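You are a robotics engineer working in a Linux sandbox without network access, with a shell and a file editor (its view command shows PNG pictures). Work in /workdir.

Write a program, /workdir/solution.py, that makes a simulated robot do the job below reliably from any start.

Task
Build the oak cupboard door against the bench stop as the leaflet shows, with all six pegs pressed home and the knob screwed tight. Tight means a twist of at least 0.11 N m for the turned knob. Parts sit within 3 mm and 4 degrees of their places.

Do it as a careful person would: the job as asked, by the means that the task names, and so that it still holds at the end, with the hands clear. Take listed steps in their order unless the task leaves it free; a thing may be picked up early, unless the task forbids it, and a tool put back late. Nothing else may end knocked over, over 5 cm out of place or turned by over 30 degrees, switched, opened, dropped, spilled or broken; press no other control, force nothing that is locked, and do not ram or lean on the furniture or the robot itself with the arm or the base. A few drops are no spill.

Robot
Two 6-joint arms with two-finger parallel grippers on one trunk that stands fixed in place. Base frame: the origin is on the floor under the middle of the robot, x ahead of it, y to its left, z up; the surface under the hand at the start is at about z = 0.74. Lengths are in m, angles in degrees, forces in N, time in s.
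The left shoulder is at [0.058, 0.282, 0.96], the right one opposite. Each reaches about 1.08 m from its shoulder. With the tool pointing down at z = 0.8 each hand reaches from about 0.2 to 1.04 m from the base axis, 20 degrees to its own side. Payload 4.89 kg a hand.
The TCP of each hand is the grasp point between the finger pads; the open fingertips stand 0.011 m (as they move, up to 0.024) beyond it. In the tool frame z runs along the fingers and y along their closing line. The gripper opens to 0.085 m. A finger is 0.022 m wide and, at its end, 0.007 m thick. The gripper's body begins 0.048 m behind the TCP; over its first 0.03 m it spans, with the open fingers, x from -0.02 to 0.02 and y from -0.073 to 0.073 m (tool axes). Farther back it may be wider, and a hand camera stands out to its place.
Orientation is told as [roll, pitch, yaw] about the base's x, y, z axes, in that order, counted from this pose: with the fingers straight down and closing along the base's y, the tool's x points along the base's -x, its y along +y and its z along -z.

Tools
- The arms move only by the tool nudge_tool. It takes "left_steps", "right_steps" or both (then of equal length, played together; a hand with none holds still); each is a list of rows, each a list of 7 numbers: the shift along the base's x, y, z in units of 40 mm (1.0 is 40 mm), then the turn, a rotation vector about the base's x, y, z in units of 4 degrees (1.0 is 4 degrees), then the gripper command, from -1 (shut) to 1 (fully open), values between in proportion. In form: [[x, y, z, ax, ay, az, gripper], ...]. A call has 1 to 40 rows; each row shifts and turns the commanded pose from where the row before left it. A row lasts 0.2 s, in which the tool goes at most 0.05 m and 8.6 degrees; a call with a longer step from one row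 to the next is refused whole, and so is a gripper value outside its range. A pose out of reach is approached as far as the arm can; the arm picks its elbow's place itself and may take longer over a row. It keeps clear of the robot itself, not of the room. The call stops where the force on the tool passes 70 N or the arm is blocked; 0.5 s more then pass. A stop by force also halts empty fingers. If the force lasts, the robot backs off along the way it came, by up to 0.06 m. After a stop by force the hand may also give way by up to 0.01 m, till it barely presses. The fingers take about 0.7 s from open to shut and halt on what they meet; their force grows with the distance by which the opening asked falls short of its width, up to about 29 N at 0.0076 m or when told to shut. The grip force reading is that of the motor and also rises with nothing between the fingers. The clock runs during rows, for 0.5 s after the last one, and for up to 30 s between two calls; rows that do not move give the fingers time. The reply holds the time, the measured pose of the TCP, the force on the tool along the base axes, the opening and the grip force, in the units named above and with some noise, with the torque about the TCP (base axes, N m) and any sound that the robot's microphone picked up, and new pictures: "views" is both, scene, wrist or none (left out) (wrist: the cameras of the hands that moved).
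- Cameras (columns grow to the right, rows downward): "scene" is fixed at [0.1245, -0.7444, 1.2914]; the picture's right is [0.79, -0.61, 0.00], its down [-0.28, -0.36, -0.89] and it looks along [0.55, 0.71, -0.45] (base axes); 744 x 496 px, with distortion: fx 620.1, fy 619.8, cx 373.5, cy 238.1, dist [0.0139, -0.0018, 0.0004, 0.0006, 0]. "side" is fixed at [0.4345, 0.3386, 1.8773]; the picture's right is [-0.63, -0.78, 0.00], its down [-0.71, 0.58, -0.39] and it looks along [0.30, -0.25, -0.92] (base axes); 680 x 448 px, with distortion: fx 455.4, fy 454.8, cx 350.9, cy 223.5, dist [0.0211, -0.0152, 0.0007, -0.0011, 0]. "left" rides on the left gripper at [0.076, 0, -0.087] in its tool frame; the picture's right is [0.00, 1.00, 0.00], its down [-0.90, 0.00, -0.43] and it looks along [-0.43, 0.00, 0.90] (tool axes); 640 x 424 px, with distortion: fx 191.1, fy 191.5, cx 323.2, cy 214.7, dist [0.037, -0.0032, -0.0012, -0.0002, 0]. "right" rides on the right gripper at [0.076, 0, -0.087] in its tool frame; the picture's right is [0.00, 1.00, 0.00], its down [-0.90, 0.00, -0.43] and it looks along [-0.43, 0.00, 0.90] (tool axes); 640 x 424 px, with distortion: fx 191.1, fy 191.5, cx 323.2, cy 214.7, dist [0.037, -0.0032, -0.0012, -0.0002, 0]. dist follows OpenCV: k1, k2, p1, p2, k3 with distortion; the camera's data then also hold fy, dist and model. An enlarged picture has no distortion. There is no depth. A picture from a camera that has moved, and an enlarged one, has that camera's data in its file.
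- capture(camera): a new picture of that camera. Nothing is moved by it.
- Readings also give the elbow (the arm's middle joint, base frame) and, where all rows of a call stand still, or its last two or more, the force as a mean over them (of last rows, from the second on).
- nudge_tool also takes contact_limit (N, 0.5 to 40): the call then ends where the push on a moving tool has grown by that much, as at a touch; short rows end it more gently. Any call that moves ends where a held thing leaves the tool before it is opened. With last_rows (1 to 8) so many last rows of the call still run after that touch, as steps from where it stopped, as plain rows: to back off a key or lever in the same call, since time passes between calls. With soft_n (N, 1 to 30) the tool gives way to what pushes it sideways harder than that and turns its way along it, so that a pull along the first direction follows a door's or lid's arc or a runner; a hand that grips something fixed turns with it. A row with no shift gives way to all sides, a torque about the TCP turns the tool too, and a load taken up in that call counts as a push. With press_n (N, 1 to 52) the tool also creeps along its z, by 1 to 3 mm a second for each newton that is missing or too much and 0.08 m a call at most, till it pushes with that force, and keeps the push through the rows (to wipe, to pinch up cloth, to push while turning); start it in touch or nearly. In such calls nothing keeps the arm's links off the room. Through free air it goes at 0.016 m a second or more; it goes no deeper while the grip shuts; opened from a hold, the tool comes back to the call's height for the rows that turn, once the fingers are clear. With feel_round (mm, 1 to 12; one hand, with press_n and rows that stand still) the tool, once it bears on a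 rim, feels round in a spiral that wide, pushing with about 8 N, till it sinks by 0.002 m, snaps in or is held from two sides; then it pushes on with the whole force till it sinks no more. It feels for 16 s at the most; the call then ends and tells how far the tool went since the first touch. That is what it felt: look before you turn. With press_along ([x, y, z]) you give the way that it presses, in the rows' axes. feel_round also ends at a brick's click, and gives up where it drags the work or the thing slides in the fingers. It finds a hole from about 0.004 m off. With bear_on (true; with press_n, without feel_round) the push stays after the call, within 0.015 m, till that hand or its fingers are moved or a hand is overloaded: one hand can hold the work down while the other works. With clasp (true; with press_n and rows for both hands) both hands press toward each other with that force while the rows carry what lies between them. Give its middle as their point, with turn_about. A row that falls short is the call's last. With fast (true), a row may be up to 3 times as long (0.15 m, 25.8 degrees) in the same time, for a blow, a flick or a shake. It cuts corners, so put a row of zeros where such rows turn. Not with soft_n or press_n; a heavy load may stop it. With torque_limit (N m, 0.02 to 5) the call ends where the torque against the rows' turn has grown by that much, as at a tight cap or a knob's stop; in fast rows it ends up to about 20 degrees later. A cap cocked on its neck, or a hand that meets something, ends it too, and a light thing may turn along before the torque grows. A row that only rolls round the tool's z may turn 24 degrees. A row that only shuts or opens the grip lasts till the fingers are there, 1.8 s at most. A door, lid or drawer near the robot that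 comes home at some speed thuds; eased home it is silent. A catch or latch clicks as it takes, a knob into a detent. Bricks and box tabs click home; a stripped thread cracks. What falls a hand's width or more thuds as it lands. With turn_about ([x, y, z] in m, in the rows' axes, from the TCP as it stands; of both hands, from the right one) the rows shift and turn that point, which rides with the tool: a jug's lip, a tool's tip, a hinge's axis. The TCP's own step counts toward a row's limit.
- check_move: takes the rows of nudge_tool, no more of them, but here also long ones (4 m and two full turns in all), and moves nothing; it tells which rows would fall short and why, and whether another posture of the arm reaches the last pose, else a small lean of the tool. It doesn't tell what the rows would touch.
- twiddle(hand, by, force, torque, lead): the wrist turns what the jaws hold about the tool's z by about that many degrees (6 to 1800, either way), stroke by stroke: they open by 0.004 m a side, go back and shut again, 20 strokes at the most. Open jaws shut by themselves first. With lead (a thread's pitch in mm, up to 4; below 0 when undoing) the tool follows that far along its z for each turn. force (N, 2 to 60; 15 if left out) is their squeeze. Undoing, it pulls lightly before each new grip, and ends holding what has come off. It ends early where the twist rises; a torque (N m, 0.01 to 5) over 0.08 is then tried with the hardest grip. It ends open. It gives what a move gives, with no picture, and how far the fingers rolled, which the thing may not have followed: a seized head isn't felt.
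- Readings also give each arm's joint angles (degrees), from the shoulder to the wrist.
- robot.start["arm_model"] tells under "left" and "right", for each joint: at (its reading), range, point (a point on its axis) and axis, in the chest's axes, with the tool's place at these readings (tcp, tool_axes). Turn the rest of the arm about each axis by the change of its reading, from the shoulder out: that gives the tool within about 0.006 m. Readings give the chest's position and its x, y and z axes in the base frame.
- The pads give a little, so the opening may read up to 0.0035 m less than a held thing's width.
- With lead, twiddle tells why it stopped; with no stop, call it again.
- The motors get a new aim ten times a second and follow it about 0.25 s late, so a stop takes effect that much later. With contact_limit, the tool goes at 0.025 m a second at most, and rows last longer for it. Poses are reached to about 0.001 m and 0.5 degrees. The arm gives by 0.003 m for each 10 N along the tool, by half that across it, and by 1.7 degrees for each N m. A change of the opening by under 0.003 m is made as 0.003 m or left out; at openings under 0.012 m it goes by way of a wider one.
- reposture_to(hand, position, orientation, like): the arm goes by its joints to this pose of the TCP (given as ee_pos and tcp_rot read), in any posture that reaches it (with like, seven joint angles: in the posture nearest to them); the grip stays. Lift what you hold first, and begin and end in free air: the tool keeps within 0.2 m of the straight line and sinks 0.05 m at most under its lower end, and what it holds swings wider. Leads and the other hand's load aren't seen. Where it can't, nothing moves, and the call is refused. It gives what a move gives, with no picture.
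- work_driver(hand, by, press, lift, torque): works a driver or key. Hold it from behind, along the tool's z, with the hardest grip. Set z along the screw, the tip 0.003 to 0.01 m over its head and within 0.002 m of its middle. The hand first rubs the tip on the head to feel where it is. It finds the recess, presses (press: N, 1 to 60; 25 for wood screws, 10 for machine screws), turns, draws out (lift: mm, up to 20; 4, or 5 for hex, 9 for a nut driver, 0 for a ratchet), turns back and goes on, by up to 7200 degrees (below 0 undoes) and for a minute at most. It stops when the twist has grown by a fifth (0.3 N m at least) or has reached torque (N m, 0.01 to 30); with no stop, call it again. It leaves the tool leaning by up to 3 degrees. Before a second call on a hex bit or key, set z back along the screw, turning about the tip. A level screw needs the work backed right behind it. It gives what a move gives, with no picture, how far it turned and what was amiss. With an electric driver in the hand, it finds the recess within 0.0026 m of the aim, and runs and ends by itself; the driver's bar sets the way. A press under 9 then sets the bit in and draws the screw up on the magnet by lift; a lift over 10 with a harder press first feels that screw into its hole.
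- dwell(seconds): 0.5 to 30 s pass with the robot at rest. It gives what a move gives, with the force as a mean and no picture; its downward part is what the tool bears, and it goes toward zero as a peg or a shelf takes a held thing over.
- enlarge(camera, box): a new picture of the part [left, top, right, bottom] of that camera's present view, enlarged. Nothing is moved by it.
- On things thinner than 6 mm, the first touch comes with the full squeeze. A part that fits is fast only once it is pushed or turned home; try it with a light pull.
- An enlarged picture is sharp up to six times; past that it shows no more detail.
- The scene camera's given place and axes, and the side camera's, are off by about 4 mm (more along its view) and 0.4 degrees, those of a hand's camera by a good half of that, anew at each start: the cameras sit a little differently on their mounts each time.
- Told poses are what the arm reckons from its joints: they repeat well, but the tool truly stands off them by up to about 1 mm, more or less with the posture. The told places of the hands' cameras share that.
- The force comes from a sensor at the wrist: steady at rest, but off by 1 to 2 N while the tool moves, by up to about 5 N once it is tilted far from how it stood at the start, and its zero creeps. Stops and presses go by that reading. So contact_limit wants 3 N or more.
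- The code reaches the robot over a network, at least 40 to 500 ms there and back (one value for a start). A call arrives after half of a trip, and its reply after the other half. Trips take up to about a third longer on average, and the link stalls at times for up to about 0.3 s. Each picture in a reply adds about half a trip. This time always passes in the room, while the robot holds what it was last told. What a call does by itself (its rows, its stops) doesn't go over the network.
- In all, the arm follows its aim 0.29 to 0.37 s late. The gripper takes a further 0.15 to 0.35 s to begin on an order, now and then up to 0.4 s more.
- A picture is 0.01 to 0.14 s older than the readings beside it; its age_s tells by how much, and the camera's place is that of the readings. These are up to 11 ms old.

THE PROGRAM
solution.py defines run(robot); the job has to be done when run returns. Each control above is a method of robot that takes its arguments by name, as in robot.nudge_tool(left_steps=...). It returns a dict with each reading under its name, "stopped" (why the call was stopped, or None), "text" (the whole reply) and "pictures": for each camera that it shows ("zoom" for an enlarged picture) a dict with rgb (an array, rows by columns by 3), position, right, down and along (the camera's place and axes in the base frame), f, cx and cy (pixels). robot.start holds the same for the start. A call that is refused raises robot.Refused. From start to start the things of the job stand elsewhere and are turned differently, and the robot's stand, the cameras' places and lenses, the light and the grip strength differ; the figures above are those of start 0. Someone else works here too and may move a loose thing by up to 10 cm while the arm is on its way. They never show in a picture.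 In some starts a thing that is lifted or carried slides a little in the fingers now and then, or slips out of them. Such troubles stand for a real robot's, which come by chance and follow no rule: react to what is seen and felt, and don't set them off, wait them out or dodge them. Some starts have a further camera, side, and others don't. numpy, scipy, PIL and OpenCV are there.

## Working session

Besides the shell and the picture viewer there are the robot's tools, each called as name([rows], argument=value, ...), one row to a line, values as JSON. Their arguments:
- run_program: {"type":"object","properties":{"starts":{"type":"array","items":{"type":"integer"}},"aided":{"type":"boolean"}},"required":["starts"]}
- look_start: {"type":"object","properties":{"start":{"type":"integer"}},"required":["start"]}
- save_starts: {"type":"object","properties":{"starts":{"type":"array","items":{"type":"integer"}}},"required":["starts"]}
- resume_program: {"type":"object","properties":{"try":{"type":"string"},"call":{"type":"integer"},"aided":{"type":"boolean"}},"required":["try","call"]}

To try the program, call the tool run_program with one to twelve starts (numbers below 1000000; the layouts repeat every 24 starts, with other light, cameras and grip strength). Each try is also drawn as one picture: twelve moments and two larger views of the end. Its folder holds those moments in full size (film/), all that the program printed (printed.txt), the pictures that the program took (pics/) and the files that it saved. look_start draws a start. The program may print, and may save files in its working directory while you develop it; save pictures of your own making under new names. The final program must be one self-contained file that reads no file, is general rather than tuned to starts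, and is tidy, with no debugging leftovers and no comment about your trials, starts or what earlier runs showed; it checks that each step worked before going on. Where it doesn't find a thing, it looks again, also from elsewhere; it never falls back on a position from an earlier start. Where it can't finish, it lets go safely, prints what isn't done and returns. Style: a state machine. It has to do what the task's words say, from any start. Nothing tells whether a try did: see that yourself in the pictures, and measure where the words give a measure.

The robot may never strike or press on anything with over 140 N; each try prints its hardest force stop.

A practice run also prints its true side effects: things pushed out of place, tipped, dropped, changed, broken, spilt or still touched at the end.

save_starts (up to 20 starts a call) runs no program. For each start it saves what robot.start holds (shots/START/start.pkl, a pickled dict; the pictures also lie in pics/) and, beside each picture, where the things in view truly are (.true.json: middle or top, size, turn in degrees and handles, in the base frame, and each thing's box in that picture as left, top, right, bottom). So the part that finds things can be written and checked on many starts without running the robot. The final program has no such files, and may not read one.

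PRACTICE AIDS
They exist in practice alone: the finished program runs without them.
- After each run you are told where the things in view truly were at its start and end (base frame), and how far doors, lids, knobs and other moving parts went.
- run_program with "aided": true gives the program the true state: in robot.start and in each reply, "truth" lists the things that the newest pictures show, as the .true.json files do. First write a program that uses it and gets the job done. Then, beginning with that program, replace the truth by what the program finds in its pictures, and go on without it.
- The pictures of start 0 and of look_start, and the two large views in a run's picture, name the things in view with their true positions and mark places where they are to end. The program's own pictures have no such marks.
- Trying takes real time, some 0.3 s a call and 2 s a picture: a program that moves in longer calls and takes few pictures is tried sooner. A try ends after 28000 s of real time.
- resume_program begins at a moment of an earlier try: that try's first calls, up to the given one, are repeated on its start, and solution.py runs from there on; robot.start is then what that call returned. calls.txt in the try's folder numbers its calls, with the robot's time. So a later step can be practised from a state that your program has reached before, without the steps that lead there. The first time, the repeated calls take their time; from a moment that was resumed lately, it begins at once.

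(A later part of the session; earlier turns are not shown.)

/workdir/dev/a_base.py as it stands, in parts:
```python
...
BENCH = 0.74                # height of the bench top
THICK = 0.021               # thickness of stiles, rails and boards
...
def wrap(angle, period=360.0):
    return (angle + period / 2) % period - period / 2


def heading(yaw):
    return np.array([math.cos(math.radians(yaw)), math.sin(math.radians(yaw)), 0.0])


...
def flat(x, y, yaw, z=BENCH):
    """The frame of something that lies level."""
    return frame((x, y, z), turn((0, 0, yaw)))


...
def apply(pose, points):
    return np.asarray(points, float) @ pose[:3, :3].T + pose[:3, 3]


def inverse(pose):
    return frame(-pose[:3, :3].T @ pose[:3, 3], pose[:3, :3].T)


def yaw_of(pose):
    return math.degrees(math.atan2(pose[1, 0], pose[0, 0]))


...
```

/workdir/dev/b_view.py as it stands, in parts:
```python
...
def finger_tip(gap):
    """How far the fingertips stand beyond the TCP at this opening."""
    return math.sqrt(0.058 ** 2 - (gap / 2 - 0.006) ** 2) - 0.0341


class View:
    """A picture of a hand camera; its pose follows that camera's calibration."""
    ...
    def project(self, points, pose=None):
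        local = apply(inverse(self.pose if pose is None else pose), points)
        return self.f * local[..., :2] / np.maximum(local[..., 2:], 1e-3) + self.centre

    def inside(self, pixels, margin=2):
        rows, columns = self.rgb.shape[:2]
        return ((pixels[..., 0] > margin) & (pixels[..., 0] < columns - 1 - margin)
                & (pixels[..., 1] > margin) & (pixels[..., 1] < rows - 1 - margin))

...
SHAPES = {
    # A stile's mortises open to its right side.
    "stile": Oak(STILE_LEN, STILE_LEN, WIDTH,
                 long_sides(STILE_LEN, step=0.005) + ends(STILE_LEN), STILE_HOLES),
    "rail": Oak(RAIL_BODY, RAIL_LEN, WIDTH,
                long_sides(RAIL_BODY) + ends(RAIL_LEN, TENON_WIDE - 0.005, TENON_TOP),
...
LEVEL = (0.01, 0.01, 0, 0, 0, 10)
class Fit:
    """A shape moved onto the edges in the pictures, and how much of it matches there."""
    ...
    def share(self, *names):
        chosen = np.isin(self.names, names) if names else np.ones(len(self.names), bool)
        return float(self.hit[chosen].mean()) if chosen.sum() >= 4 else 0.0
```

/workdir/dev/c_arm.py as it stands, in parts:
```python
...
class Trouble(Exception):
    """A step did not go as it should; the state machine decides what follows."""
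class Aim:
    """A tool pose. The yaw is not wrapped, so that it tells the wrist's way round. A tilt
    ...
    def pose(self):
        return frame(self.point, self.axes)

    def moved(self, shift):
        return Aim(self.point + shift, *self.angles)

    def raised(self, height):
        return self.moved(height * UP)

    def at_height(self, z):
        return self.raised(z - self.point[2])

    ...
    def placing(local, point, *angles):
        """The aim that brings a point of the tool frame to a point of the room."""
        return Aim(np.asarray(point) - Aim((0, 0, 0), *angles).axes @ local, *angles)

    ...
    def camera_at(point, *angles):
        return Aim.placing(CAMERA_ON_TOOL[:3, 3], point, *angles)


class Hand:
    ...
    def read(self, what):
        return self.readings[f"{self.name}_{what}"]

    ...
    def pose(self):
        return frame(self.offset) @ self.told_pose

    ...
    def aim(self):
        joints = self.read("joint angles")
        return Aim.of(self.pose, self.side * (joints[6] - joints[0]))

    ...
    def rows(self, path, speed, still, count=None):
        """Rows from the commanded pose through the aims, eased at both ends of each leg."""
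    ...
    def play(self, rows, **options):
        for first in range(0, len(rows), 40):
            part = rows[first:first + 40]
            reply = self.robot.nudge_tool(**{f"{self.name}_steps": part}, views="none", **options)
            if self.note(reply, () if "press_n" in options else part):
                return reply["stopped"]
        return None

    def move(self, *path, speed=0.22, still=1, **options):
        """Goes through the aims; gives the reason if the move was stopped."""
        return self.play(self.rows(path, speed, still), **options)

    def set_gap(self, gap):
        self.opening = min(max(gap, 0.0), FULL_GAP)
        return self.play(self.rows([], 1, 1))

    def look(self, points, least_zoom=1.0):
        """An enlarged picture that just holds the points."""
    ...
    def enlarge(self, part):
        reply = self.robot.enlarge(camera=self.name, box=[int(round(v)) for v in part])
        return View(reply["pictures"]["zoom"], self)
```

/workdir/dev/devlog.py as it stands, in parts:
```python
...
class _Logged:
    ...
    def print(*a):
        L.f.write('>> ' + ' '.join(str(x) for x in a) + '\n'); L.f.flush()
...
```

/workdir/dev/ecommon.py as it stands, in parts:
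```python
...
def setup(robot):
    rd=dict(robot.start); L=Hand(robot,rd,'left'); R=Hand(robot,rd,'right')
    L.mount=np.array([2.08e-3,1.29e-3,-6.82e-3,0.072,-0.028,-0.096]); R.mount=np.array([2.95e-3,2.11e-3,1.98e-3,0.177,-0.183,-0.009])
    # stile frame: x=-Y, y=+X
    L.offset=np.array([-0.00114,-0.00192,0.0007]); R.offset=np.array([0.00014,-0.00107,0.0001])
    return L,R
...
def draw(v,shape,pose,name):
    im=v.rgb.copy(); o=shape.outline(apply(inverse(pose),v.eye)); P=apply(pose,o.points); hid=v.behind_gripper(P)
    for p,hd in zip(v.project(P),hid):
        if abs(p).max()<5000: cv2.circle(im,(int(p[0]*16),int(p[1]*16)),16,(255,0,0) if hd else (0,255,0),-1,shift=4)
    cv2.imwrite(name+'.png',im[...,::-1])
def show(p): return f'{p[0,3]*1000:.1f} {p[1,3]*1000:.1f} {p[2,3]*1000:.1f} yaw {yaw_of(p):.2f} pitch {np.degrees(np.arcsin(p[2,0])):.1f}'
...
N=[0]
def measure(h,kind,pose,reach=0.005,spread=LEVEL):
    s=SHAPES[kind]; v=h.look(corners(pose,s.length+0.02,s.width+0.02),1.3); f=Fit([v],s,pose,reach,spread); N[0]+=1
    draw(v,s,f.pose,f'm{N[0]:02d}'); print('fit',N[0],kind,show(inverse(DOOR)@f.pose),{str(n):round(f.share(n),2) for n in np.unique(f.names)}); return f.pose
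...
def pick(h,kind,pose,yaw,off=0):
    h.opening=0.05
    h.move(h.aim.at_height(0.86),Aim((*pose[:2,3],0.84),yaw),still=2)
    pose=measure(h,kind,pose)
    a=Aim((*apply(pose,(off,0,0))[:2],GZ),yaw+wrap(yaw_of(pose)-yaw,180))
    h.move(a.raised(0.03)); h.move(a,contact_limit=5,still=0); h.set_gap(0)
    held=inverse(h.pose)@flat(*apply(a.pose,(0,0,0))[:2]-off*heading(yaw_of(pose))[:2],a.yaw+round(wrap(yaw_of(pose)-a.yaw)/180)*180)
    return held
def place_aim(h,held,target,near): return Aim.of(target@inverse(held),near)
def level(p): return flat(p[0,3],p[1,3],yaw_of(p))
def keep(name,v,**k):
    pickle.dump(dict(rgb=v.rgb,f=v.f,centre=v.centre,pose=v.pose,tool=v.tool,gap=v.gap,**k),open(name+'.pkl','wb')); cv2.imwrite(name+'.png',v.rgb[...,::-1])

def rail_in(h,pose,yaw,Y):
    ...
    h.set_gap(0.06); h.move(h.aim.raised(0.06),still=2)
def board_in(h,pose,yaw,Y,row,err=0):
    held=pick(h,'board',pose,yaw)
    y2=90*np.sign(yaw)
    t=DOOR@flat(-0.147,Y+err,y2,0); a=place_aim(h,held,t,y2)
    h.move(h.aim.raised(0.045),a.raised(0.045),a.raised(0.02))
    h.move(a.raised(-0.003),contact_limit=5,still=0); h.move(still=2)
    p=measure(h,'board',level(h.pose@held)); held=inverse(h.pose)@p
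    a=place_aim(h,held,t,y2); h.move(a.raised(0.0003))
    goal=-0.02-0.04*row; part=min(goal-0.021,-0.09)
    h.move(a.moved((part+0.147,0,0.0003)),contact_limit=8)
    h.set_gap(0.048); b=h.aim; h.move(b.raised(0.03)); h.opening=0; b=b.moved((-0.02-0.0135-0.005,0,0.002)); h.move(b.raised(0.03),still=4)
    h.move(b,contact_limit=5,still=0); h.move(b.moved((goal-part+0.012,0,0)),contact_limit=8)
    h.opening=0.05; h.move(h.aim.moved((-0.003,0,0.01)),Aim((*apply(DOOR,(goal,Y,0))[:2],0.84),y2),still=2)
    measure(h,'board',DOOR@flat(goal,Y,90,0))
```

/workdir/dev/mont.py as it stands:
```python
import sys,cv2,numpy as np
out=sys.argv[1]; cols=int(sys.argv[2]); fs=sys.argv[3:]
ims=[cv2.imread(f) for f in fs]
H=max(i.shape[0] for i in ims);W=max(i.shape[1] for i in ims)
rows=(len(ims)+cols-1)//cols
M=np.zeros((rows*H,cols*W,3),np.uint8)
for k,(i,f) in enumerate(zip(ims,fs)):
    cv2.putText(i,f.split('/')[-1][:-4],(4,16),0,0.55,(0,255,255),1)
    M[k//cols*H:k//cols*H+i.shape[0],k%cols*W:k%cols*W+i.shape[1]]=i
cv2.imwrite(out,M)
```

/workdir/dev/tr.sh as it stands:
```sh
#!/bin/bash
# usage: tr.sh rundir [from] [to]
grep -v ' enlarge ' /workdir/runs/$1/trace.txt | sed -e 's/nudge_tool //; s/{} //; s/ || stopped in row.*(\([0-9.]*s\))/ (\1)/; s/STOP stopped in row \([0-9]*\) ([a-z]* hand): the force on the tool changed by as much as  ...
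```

View /tmp/m.png

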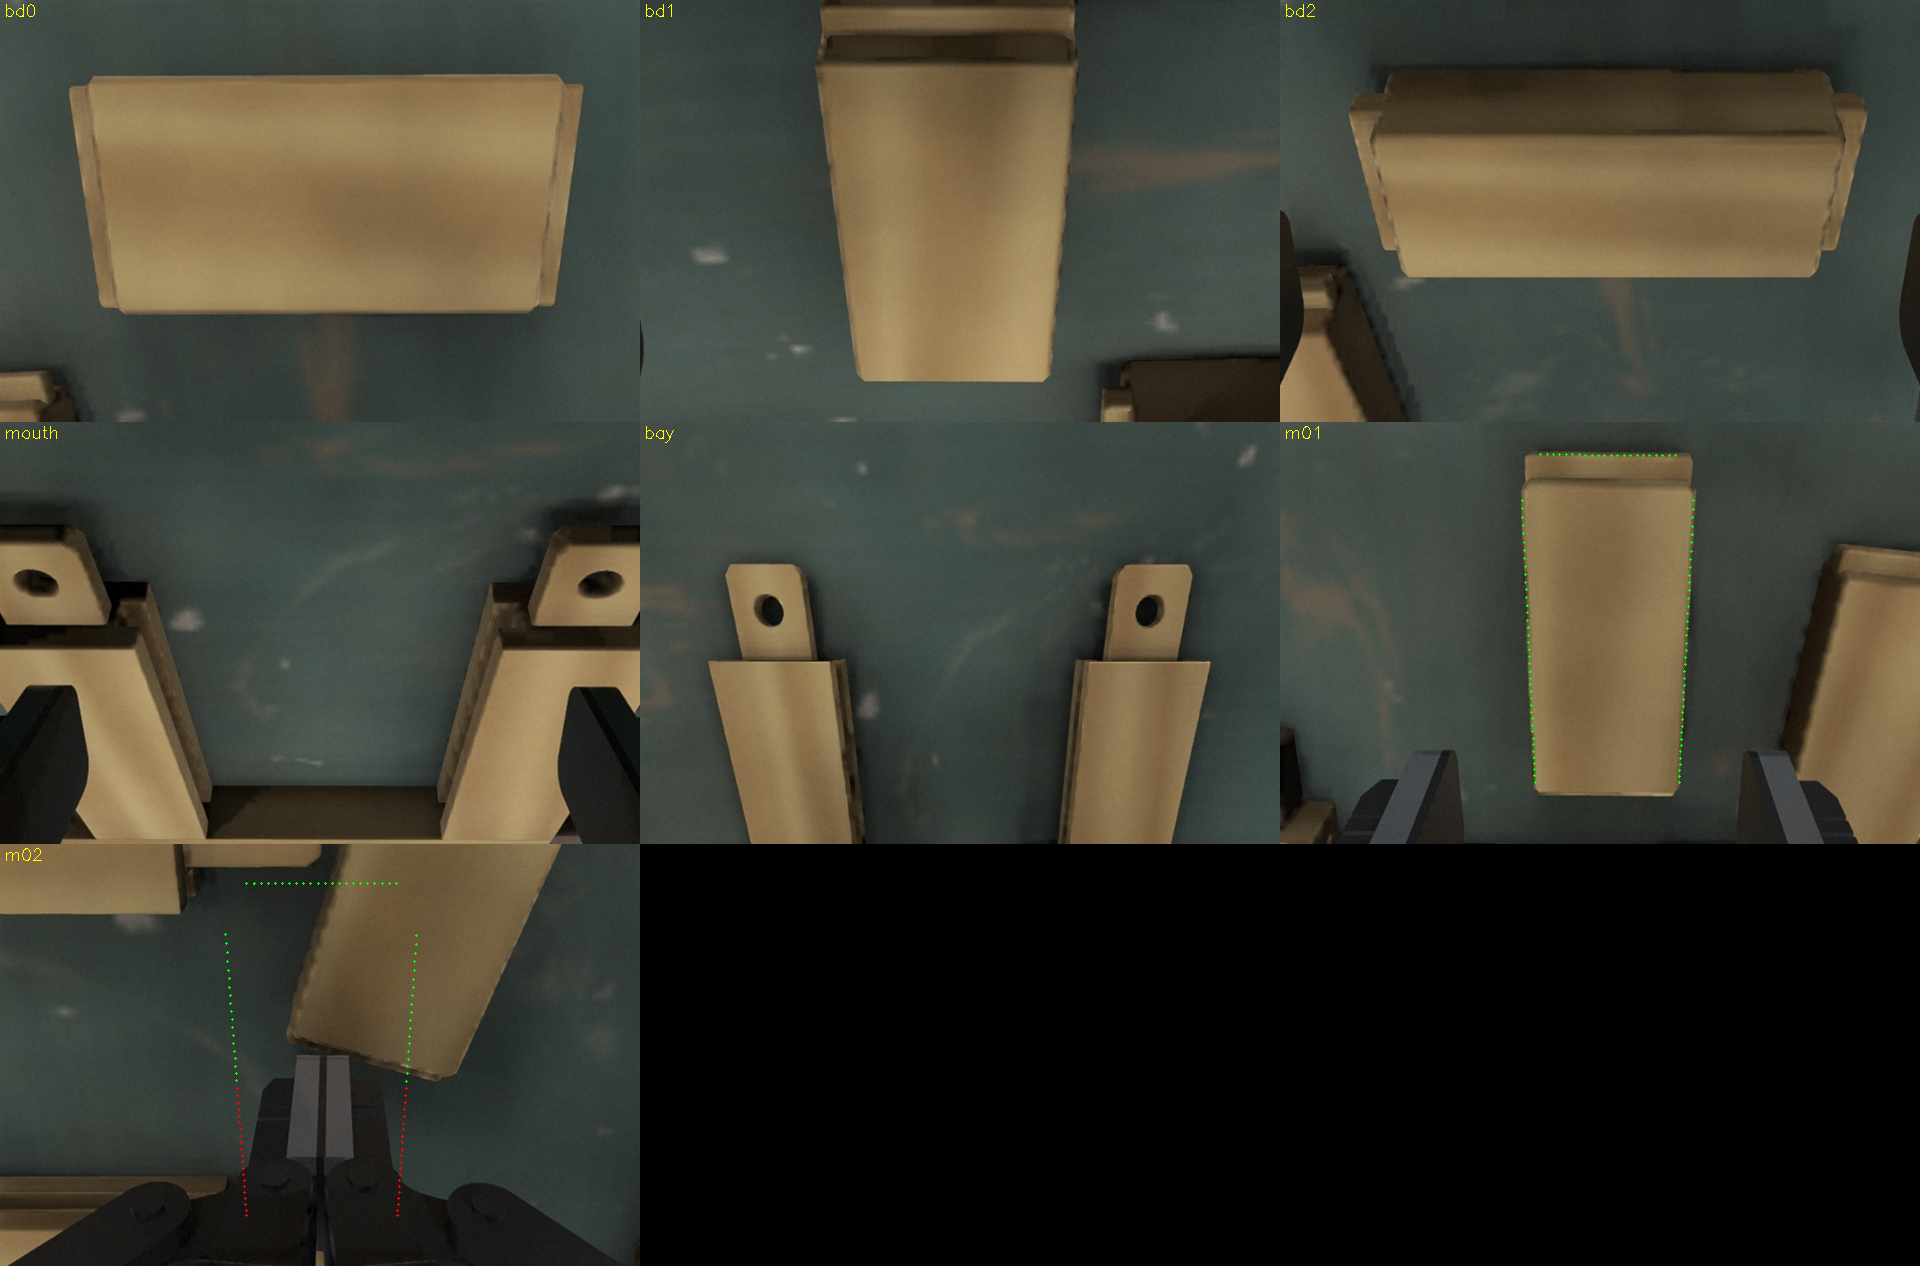

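```bash
cd /workdir/runs/013_start0; grep '^#16 ' trace.txt | cut -c1-900; cat > /workdir/dev/kv.py <<'E'
import pickle,sys,numpy as np,cv2
exec(open('/workdir/dev/a_base.py').read()); exec(open('/workdir/dev/b_view.py').read())
class FH:
    offset=np.zeros(3); mount=np.zeros(6); bench_tint=np.zeros(2,'f')
def load(fn):
    d=pickle.load(open(fn,'rb')); v=View.__new__(View); v.rgb=d['rgb']; v.f=d['f']; v.centre=d['centre']; v.told=d['pose']; v.told_tool=d['tool']; v.gap=d['gap']; v.hand=FH(); v.d=d; return v
def rect(v,pose,z,U,V,s=10000,grid=0.005):
    u,w=np.meshgrid(np.arange(U[0],U[1],1/s),np.arange(V[1],V[0],-1/s))
    P=apply(pose,np.stack([u,w,np.full_like(u,z)],-1)); im=cv2.remap(v.rgb,*[a.astype('f') for a in np.moveaxis(v.project(P),-1,0)],cv2.INTER_CUBIC)
    im=np.clip((im/255.)**0.7*255,0,255).astype('u1').copy()
    if grid:
        for a in np.arange(np.ceil(U[0]/grid)*grid,U[1],grid):
            x=int(round((a-U[0])*s)); cv2.line(im,(x,0),(x,12),(255,0,0),1); cv2.putText(im,f'{a*1000:.0f}',(x-10,24),0,0.35,(255,255,0),1)
            for y in range(0,im.shape[0],10): im[y,min(x,im.shape[1]-1)]=(255,0,0)
        for a in np.arange(np.ceil(V[0]/grid)*grid,V[1],grid):
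            y=int(round((V[1]-a)*s)); cv2.putText(im,f'{a*1000:.0f}',(2,y),0,0.35,(255,255,0),1)
            im[min(y,im.shape[0]-1),::10]=(255,0,0)
    return im
E
cat > /tmp/a.py <<'E'
exec(open('/workdir/dev/kv.py').read())
vs=[load(f'bd{k}.pkl') for k in range(3)]
f=Fit([vs[0]],SHAPES['board'],vs[0].d['part']); p=f.pose; print(p[:3,3],yaw_of(p))
ims=[rect(vs[0],p,0.021,(-.052,.052),(-.024,.024)),rect(vs[0],p,0.014,(-.052,.052),(-.024,.024)),rect(vs[2],p,0.014,(-.052,.052),(-.024,.024)),rect(vs[2],p,0.021,(-.052,.052),(-.024,.024))]
cv2.imwrite('/tmp/m.png',np.vstack([np.hstack(ims[:2]),np.hstack(ims[2:])])[...,::-1])
E
python3 /tmp/a.py
```

```text
#16 nudge_tool {} L n12 d[-68.6, 270.9, 20.2] g-1.00 -> [0.6613, 0.1139, 0.7853] [0.3, 0.1, 89.9] F[-0.5, -0.2, -1.0] T[0.01, -0.08, 0.01] gap 0.0155 gf 2.1 t=226.4 STOP stopped in row 12 (left hand): the held thing left the tool; the commanded pose is now the measured one || stopped in row 12 (left hand): the held thing left the tool; the commanded pose is now the measured one (3.1s)
[ 0.5687196  -0.21118954  0.74      ] -5.824977816965384
```

View /tmp/m.png

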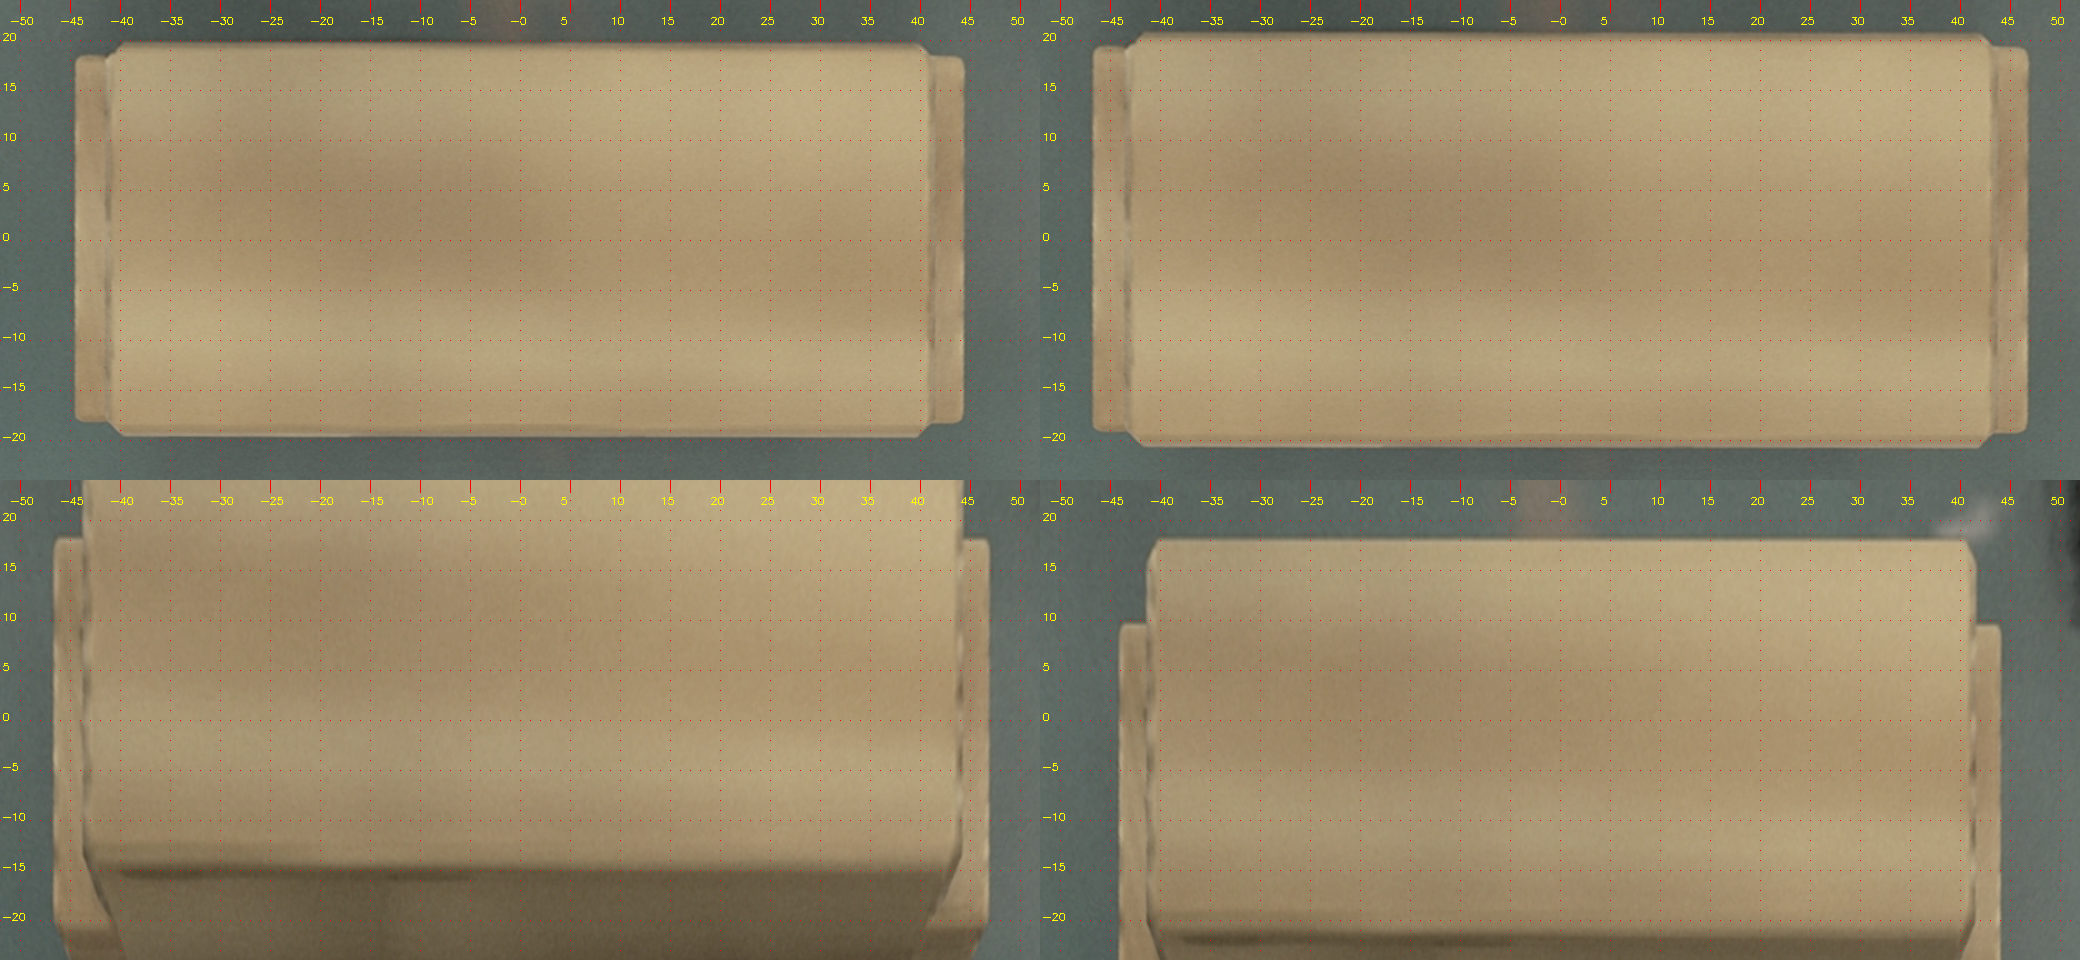

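```bash
cd /workdir; python3 - <<'E'
import json,glob
d=json.load(open(glob.glob('shots/0/pics/*side.true.json')[0]))
print(json.dumps(d)[:2500])
E
cat dev/t3.py | head -70
```

```text
{"time_s": 0.0, "things": [{"name": "closing stile", "centre": [0.544, 0.102, 0.755], "size": [0.29, 0.04, 0.03], "yaw": 91.0, "tilt": 0, "foot_top_z": [0.74, 0.77], "box": [371, 271, 444, 337]}, {"name": "end rail", "centre": [0.676, 0.403, 0.75], "size": [0.04, 0.178, 0.021], "yaw": -6.0, "tilt": 0, "foot_top_z": [0.74, 0.761], "box": [229, 327, 295, 376]}, {"name": "middle rail", "centre": [0.686, 0.007, 0.75], "size": [0.04, 0.178, 0.021], "yaw": -59.0, "tilt": 0, "foot_top_z": [0.74, 0.761], "box": [353, 234, 421, 264]}, {"name": "end rail", "centre": [0.897, 0.421, 0.75], "size": [0.04, 0.178, 0.021], "yaw": 10.0, "tilt": 0, "foot_top_z": [0.74, 0.761], "box": [179, 258, 237, 316]}, {"name": "tongued board", "centre": [0.57, -0.21, 0.75], "size": [0.094, 0.04, 0.021], "yaw": 174.0, "tilt": 0, "foot_top_z": [0.74, 0.761], "box": [460, 215, 494, 251]}, {"name": "tongued board", "centre": [0.566, -0.334, 0.75], "size": [0.094, 0.04, 0.021], "yaw": -141.0, "tilt": 0, "foot_top_z": [0.74, 0.761], "box": [492, 196, 528, 217]}, {"name": "tongued board", "centre": [0.658, -0.135, 0.75], "size": [0.094, 0.04, 0.021], "yaw": 87.0, "tilt": 0, "foot_top_z": [0.74, 0.761], "box": [416, 210, 452, 241]}, {"name": "tongued board", "centre": [0.685, -0.285, 0.75], "size": [0.094, 0.04, 0.021], "yaw": -110.0, "tilt": 0, "foot_top_z": [0.74, 0.761], "box": [448, 175, 485, 199]}, {"name": "tongued board", "centre": [0.73, -0.157, 0.75], "size": [0.094, 0.04, 0.021], "yaw": -87.0, "tilt": 0, "foot_top_z": [0.74, 0.761], "box": [404, 187, 439, 217]}, {"name": "tongued board", "centre": [0.883, -0.37, 0.75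], "size": [0.094, 0.04, 0.021], "yaw": -29.0, "tilt": 0, "foot_top_z": [0.74, 0.761], "box": [429, 110, 449, 140]}, {"name": "joint peg", "centre": [0.745, 0.424, 0.747], "size": [0.013, 0.013, 0.036], "yaw": 65.0, "tilt": 90, "foot_top_z": [0.74, 0.753], "box": [234, 330, 249, 338]}, {"name": "joint peg", "centre": [0.853, 0.239, 0.747], "size": [0.013, 0.013, 0.036], "yaw": -71.0, "tilt": 90, "foot_top_z": [0.74, 0.753], "box": [272, 250, 282, 263]}, {"name": "joint peg", "centre": [0.779, 0.295, 0.762], "size": [0.013, 0.013, 0.036], "yaw": -90.0, "tilt": 0, "foot_top_z": [0.744, 0.78], "box": [272, 285, 279, 292]}, {"name": "joint peg", "centre": [0.821, 0.385, 0.762], "size": [0.013, 0.013, 0.036], "yaw": -90.0, "tilt": 0, "foot_top_z": [0.744, 0.78], "box": [232, 295, 239, 301]}, {"name": "joint peg", "centre": [0.821, 0.34, 0.762], "size": [0.013, 0.013, 0.036], "
import pickle,sys
exec(open('a_base.py').read()+open('b_view.py').read())
class H: mount=np.zeros(6)
for name in('left','right'):
    h=H(); h.mount=np.zeros(6)
    V=[]
    D=pickle.load(open(f'../runs/006_start0/cal_{name}.pkl','rb'))
    for rgb,f,c,told,tp,j in D:
        V.append(View(dict(rgb=rgb,f=f,cx=c[0],cy=c[1],right=told[:3,0],down=told[:3,1],along=told[:3,2],position=told[:3,3]),h))
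    pose0=flat(0.829,0.049,-90); O=OUTLINES['stile']; x=np.zeros(12)
    for reach in (0.008,0.006,0.003,0.0015,0.001):
        F=[find_edges(v,O,nudged(pose0,x[6:]),reach) for v in V]
        res=lambda x:np.concatenate([misfit(f,nudged(pose0,x[6:]),nudged(f['view'].told,x[:6]))[f['good']] for f in F])
        x=robust_solve(res,[0.005]*3+[0.5]*3+[0.02,0.02,0.003,0,0,5],reach/2,x); h.mount=x[:6]
        print(name,np.round(x[:3]*1000,2),np.round(x[3:6],3),np.round(x[6:9]*1000,2),np.round(x[11],3),'rms',np.round(np.median(abs(res(x)))*1000,3))
    P=nudged(pose0,x[6:])
    for v,f in zip(V,F):
        p,m=fit([v],O,P,0.001)
        r=misfit(f,p)
        print('  view',np.round((p[:3,3]-P[:3,3])*1000,2),round(yaw_of(p)-yaw_of(P),2),'share',round(m.share(),2),{str(n):round(float(np.median(r[f['good']&(O.names==n)])*1000),2) for n in np.unique(O.names) if (f['good']&(O.names==n)).sum()>3})
```

```bash
cd /workdir/dev
python3 - <<'E'
s=open('ecommon.py').read()
i=s.index('def board_in')
s=s[:i]+'''def board_in(h,pose,yaw,Y,row,errs=()):
    held=pick(h,'board',pose,yaw,0.024)
    y2=90*np.sign(yaw)
    t=DOOR@flat(-0.149,Y,y2,0); a=place_aim(h,held,t,y2)
    if h.move(h.aim.raised(0.045),a.raised(0.045),a.raised(0.02)): raise Trouble('lost')
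    h.move(a.raised(-0.003),contact_limit=5,still=0); h.move(still=2)
    p=measure(h,'board',level(h.pose@held)); held=inverse(h.pose)@p
    a=place_aim(h,held,t,y2)
    for e in (*errs,0):
        h.move(a.moved((0,e,0)),a.moved((0.005,e,0)),speed=0.02,still=2)
        h.move(a.moved((0.014,e,0)),speed=0.02,still=3); print('e',e,show(inverse(DOOR)@h.pose@held),h.force,h.read('ft_torque'))
        if e: h.move(a.moved((0,e,0)),speed=0.02,still=1)
    goal=-0.02-0.04*row; part=min(goal-0.021,-0.07)
    h.move(a.moved((part+0.149,0,0)),contact_limit=8)
    h.set_gap(0.048); b=h.aim; h.move(b.raised(0.03)); h.opening=0; b=Aim((*apply(DOOR,(part-0.02-0.0135-0.005,Y,0))[:2],b.point[2]+0.002),y2); h.move(b.raised(0.03),still=4)
    h.move(b,contact_limit=5,still=0); h.move(b.moved((goal-part+0.012,0,0)),contact_limit=8)
    h.opening=0.085; h.move(h.aim.moved((-0.003,0,0.03)),Aim.camera_at(apply(DOOR,(goal-0.01,Y,0.17)),y2),still=2)
    measure(h,'board',DOOR@flat(goal,Y,90,0))
'''
open('ecommon.py','w').write(s)
E
cat > e8.py <<'E'
def run(robot):
    global DOOR
    L,R=setup(robot); h=L; h.opening=0.05
    DOOR=DOOR@flat(0.0007,0.0008,0,0)
    board_in(h,flat(0.657,-0.137,87),87,0.0625,0,(-0.003,-0.002,-0.001,0.001,0.002,0.003))
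    board_in(h,flat(0.73,-0.157,93),93,0.0625,1)
    rail_in(h,flat(0.72,-0.063,2),2,-0.125)
E
cat a_base.py b_view.py c_arm.py ecommon.py e8.py devlog.py > ../solution.py
```

```text
(no output)
```

resume_program(try="011_start0", call=95)

```text
start 0: the program ran to its end; ended at 339 s after 69 calls; force stops 0; side effects: none; picture: runs/014_start0/film.png
truly, at the start (base frame, m): closing stile middle [0.544, 0.102, 0.755], turned 91.0 degrees; end rail middle [0.676, 0.403, 0.75], turned -6.0 degrees; middle rail middle [0.686, 0.007, 0.75], turned -59.0 degrees; end rail middle [0.897, 0.421, 0.75], turned 10.0 degrees; tongued board middle [0.57, -0.21, 0.75], turned 174.0 degrees; tongued board middle [0.566, -0.334, 0.75], turned -141.0 degrees; tongued board middle [0.658, -0.135, 0.75], turned 87.0 degrees; tongued board middle [0.685, -0.285, 0.75], turned -110.0 degrees; tongued board middle [0.73, -0.157, 0.75], turned -87.0 degrees; tongued board middle [0.883, -0.37, 0.75], turned -29.0 degrees; joint peg middle [0.745, 0.424, 0.747], turned 65.0 degrees; joint peg middle [0.853, 0.239, 0.747], turned -71.0 degrees; joint peg middle [0.779, 0.295, 0.762], turned -90.0 degrees; joint peg middle [0.821, 0.385, 0.762], turned -90.0 degrees; joint peg middle [0.821, 0.34, 0.762], turned -90.0 degrees; joint peg middle [0.915, 0.289, 0.747], turned 35.0 degrees
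truly, at the end (base frame, m): closing stile middle [0.544, 0.102, 0.755], turned 91.0 degrees; end rail middle [0.75, 0.176, 0.75], turned -90.0 degrees; middle rail middle [0.75, 0.05, 0.75], turned -89.0 degrees; end rail middle [0.75, -0.074, 0.75], turned 90.0 degrees; tongued board middle [0.57, -0.21, 0.75], turned 174.0 degrees; tongued board middle [0.566, -0.334, 0.75], turned -141.0 degrees; tongued board middle [0.791, 0.113, 0.75], turned 90.0 degrees; tongued board middle [0.685, -0.285, 0.75], turned -110.0 degrees; tongued board middle [0.751, 0.113, 0.75], turned -90.0 degrees; tongued board middle [0.883, -0.37, 0.75], turned -29.0 degrees; joint peg middle [0.745, 0.424, 0.747], turned 65.0 degrees; joint peg middle [0.853, 0.239, 0.747], turned -71.0 degrees; joint peg middle [0.78, 0.296, 0.762], turned -89.0 degrees; joint peg middle [0.821, 0.386, 0.762], turned -90.0 degrees; joint peg middle [0.826, 0.051, 0.76], turned -90.0 degrees; joint peg middle [0.915, 0.289, 0.747], turned 35.0 degrees
```

```bash
cd /workdir/dev; ./tr.sh 014_start0 | grep -E '>>|TOUCH|STOP' | cut -c1-170; cd ../runs/014_start0;  python3 /workdir/dev/mont.py /tmp/m.png 3 m0[1-6].png; tail -1 calls.txt
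```

```text
>> fit 1 board -153.4 -188.9 0.0 yaw 86.81 pitch 0.0 {'back': 0.95,'left': 0.78,'right': 0.82}
#7 {cl5} L n1 d[-0.1,-0.2,-23.0] g-1.00 -> [0.6618,0.1382,0.7646] [0.1,-0.2,90.1] F[0.6,-0.5,0.0] gap 0.04 gf 28.8 t=204.9 TOUCH
>> fit 2 board -149.1 63.3 0.0 yaw 90.02 pitch 0.0 {'back': 1.0,'left': 0.75,'right': 0.87}
>> e -0.003 -140.0 59.7 -0.0 yaw 88.72 pitch 0.1 [-13.    3.4   2.5] [-0.11,-0.01,-0.71]
>> e -0.002 -134.8 60.6 -0.1 yaw 90.02 pitch -0.1 [-0.4 -0.4 -0.1] [0.04,-0.02,0.01]
>> e -0.001 -134.9 61.1 -0.2 yaw 90.02 pitch 0.0 [-0.3  1.   0. ] [-0.1,-0.01,0.01]
>> e 0.001 -135.1 63.6 -0.3 yaw 90.02 pitch -0.1 [ 0.1  0.1 -0.2] [-0.01,-0.01,0.01]
>> e 0.002 -134.9 64.5 -0.2 yaw 90.02 pitch -0.1 [-0.5 -0.5 -0.1] [0.04,-0.11,0.0]
>> e 0.003 -134.8 65.3 -0.1 yaw 90.02 pitch -0.1 [ 0.1  0.2 -0.7] [-0.02,0.0,0.02]
>> e 0 -135.3 62.9 -0.1 yaw 90.02 pitch -0.1 [ 0.1 -0.4  0.1] [0.04,0.02,0.02]
#35 {cl8} L n3 d[62.0,0.1,0.0] g-1.00 -> [0.7582,0.1141,0.7661] [0.3,-0.1,90.1] F[-0.4,-0.1,0.2] gap 0.0 gf 22.5 t=269.4 TOUCH
>> fit 3 board -20.4 65.9 0.0 yaw 89.95 pitch 0.0 {'back': 1.0,'front': 0.0,'left': 0.8,'right': 0.85}
>> fit 4 board -80.4 -208.4 0.0 yaw 92.83 pitch 0.0 {'back': 0.91,'left': 0.8,'right': 0.82}
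#44 {cl5} L n1 d[-0.1,-0.0,-23.1] g-1.00 -> [0.6619,0.1381,0.7645] [0.1,-0.1,90.1] F[-0.8,-0.6,1.8] gap 0.04 gf 28.4 t=288.9 TOUCH
>> fit 5 board -149.0 62.4 0.0 yaw 90.31 pitch 0.0 {'back': 1.0,'left': 0.72,'right': 0.9}
>> e 0 -135.4 63.0 0.0 yaw 89.81 pitch 0.0 [ 0.1 -0.2 -0.5] [0.0,0.02,0.01]
#54 {cl8} L n2 d[33.1,-0.1,-0.0] g-1.00 -> [0.7183,0.1144,0.7658] [0.5,-0.2,90.1] F[-1.2,-0.3,-0.6] gap 0.0 gf 22.1 t=309.9 TOUCH
>> fit 6 board -60.4 66.2 0.0 yaw 89.91 pitch 0.0 {'back': 1.0,'front': 0.0,'left': 0.75,'right': 0.9}
>> fit 7 rail -90.4 -113.3 0.0 yaw 1.67 pitch 0.0 {'back': 0.83,'hole': 0.62,'left': 0.93,'right': 0.95}
#63 {cl5} L n1 d[0.1,-0.1,-10.8] g-1.00 -> [0.7168,-0.0737,0.7646] [-0.1,-0.2,0.0] F[0.3,0.0,-0.7] gap 0.04 gf 28.5 t=328.3 TOUCH
>> fit 8 rail -94.4 -125.1 0.0 yaw -0.07 pitch 0.0 {'back': 0.92,'hole': 0.79,'left': 0.88,'right': 0.83}
#67 {cl10} L n2 d[40.1,0.0,0.1] g-1.00 -> [0.7509,-0.0738,0.7646] [0.0,0.2,0.0] F[-0.3,-0.6,0.0] gap 0.04 gf 28.2 t=334.9 TOUCH
164 338.6 s nudge_tool
```

View /tmp/m.png

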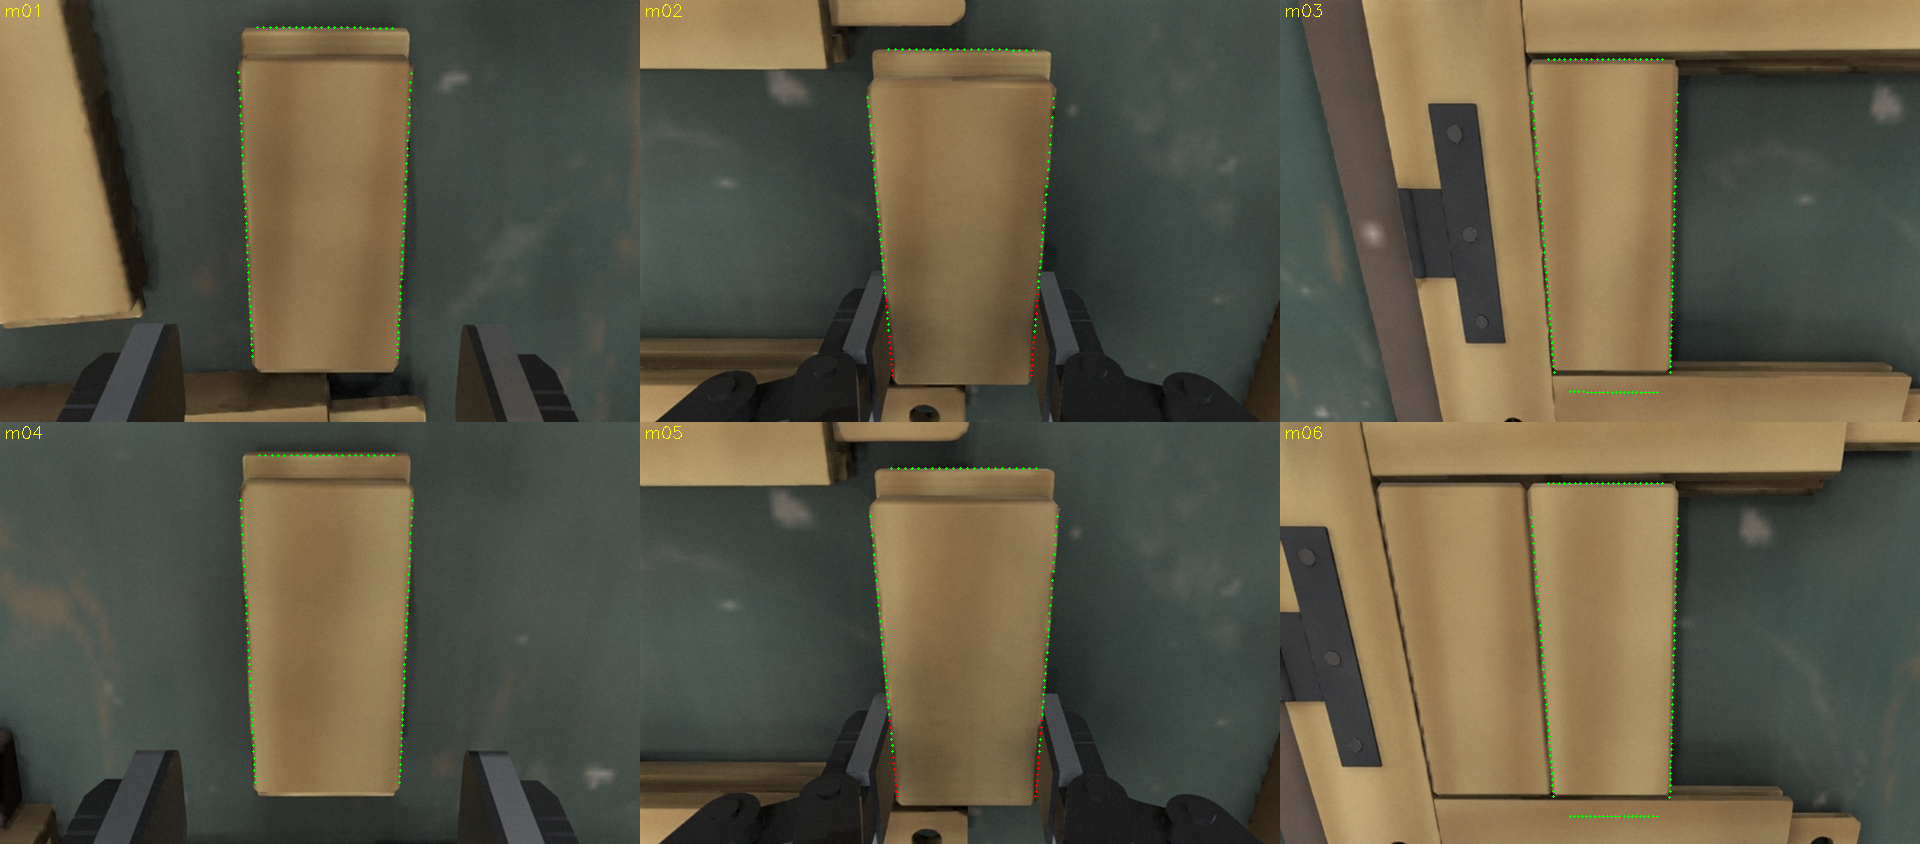

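```bash
cd /workdir/dev
cat >> ecommon.py <<'E'
def around(p,r): return np.asarray(p)+r*np.array(list(itertools.product((-1,1),repeat=3)))
def pegfit(h,pose,reach=0.004,spread=LEVEL,name=None):
    v=h.look(around(apply(pose,(0.01,0,0)),0.022)); N[0]+=1; keep(f'k{N[0]:02d}',v,part=pose)
    f=Fit([v],SHAPES['peg'],pose,reach,spread); draw(v,SHAPES['peg'],f.pose,f'm{N[0]:02d}')
    print('peg',N[0],show(inverse(DOOR)@f.pose),'in tool',np.round(apply(inverse(h.pose),f.pose[:3,3])*1000,1),np.round(h.pose[:3,:3].T@f.pose[:3,0],3),{str(n):round(f.share(n),2) for n in np.unique(f.names)}); return f.pose
def tint(h):
    v=h.enlarge([140,0,500,238]); h.bench_tint=np.median(v.tint.reshape(-1,2),0); print('tint',h.bench_tint)
def lying_in(h,x,y,tip,hole,yaw_in):
    pose=flat(*(np.array([x,y,0])-0.01*heading(tip))[:2],tip,BENCH+0.0065); yaw=wrap(tip+180)
    h.opening=0.024
    h.move(h.aim.at_height(0.86),Aim.camera_at(apply(pose,(0.01,0,0.17)),yaw),still=2); tint(h)
    pose=pegfit(h,pose); yaw=yaw+wrap(yaw_of(pose)+180-yaw)
    a=Aim.placing((-0.011,0,finger_tip(0.013)),(*apply(pose,(-0.0035,0,0))[:2],BENCH+0.001),yaw,-45)
    h.move(a.raised(0.05),a.raised(0.015),still=2); pose=pegfit(h,pose); yaw=yaw+wrap(yaw_of(pose)+180-yaw)
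    a=Aim.placing((-0.011,0,finger_tip(0.013)),(*apply(pose,(-0.0035,0,0))[:2],BENCH+0.001),yaw,-45)
    h.move(a.raised(-0.003),contact_limit=4,still=0); print('touch',h.aim.point-a.point); h.move(h.aim.raised(0.001),still=2); print('touch',h.aim.point-a.point)
    h.set_gap(0); held=inverse(h.pose)@pose; held[1,3]=0
    h.move(h.aim.raised(0.06),still=2); p=pegfit(h,h.pose@held,0.003,(0.003,0.001,0.002,0,5,2))
    b=Aim.placing(apply(held,(0.028,0,0)),hole,yaw_in,45)
    if h.move(h.aim.at_height(0.86),b.raised(0.06),b.raised(0.004),still=2): raise Trouble('lost')
    pegfit(h,h.pose@held,0.003,(0.003,0.001,0.002,0,5,2))
    for k in range(5):
        h.move(b.raised(-0.003*k-0.002),speed=0.02,still=3)
    pegfit(h,h.pose@held,0.003,(0.003,0.001,0.002,0,5,2))
    h.set_gap(0.024); h.move(h.aim.raised(0.03)); h.opening=0
    c=Aim((*hole[:2],0.79+finger_tip(0)),0); h.move(c.raised(0.02),still=2); h.move(c.raised(-0.02),contact_limit=4,still=0)
    h.play(h.rows([],1,15),press_n=40); print('top',h.aim.point[2]-finger_tip(0))
    h.move(h.aim.raised(0.05))
E
cat > e10.py <<'E'
def run(robot):
    global DOOR
    L,R=setup(robot); h=L
    DOOR=DOOR@flat(0.0007,0.0008,0,0)
    lying_in(h,0.745,0.424,65,apply(DOOR,(0.015,0.125,THICK)),0)
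    lying_in(h,0.915,0.289,35,apply(DOOR,(0.015,-0.125,THICK)),-20)
E
cat a_base.py b_view.py c_arm.py ecommon.py e10.py devlog.py > ../solution.py
```

```text
(no output)
```

resume_program(try="014_start0", call=164)

```text
start 0: the program ran to its end; ended at 443 s after 48 calls; force stops 0; side effects: none; picture: runs/015_start0/film.png
truly, at the start (base frame, m): closing stile middle [0.544, 0.102, 0.755], turned 91.0 degrees; end rail middle [0.676, 0.403, 0.75], turned -6.0 degrees; middle rail middle [0.686, 0.007, 0.75], turned -59.0 degrees; end rail middle [0.897, 0.421, 0.75], turned 10.0 degrees; tongued board middle [0.57, -0.21, 0.75], turned 174.0 degrees; tongued board middle [0.566, -0.334, 0.75], turned -141.0 degrees; tongued board middle [0.658, -0.135, 0.75], turned 87.0 degrees; tongued board middle [0.685, -0.285, 0.75], turned -110.0 degrees; tongued board middle [0.73, -0.157, 0.75], turned -87.0 degrees; tongued board middle [0.883, -0.37, 0.75], turned -29.0 degrees; joint peg middle [0.745, 0.424, 0.747], turned 65.0 degrees; joint peg middle [0.853, 0.239, 0.747], turned -71.0 degrees; joint peg middle [0.779, 0.295, 0.762], turned -90.0 degrees; joint peg middle [0.821, 0.385, 0.762], turned -90.0 degrees; joint peg middle [0.821, 0.34, 0.762], turned -90.0 degrees; joint peg middle [0.915, 0.289, 0.747], turned 35.0 degrees
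truly, at the end (base frame, m): closing stile middle [0.544, 0.102, 0.755], turned 91.0 degrees; end rail middle [0.75, 0.176, 0.75], turned -90.0 degrees; middle rail middle [0.75, 0.05, 0.75], turned -89.0 degrees; end rail middle [0.75, -0.074, 0.75], turned 90.0 degrees; tongued board middle [0.57, -0.21, 0.75], turned 174.0 degrees; tongued board middle [0.566, -0.334, 0.75], turned -141.0 degrees; tongued board middle [0.791, 0.113, 0.75], turned 90.0 degrees; tongued board middle [0.685, -0.285, 0.75], turned -110.0 degrees; tongued board middle [0.751, 0.113, 0.75], turned -90.0 degrees; tongued board middle [0.883, -0.37, 0.75], turned -29.0 degrees; joint peg middle [0.826, 0.176, 0.76], turned 180.0 degrees; joint peg middle [0.853, 0.239, 0.747], turned -71.0 degrees; joint peg middle [0.78, 0.296, 0.762], turned -89.0 degrees; joint peg middle [0.821, 0.386, 0.762], turned -90.0 degrees; joint peg middle [0.826, 0.051, 0.76], turned -90.0 degrees; joint peg middle [0.826, -0.074, 0.76], turned 160.0 degrees
```

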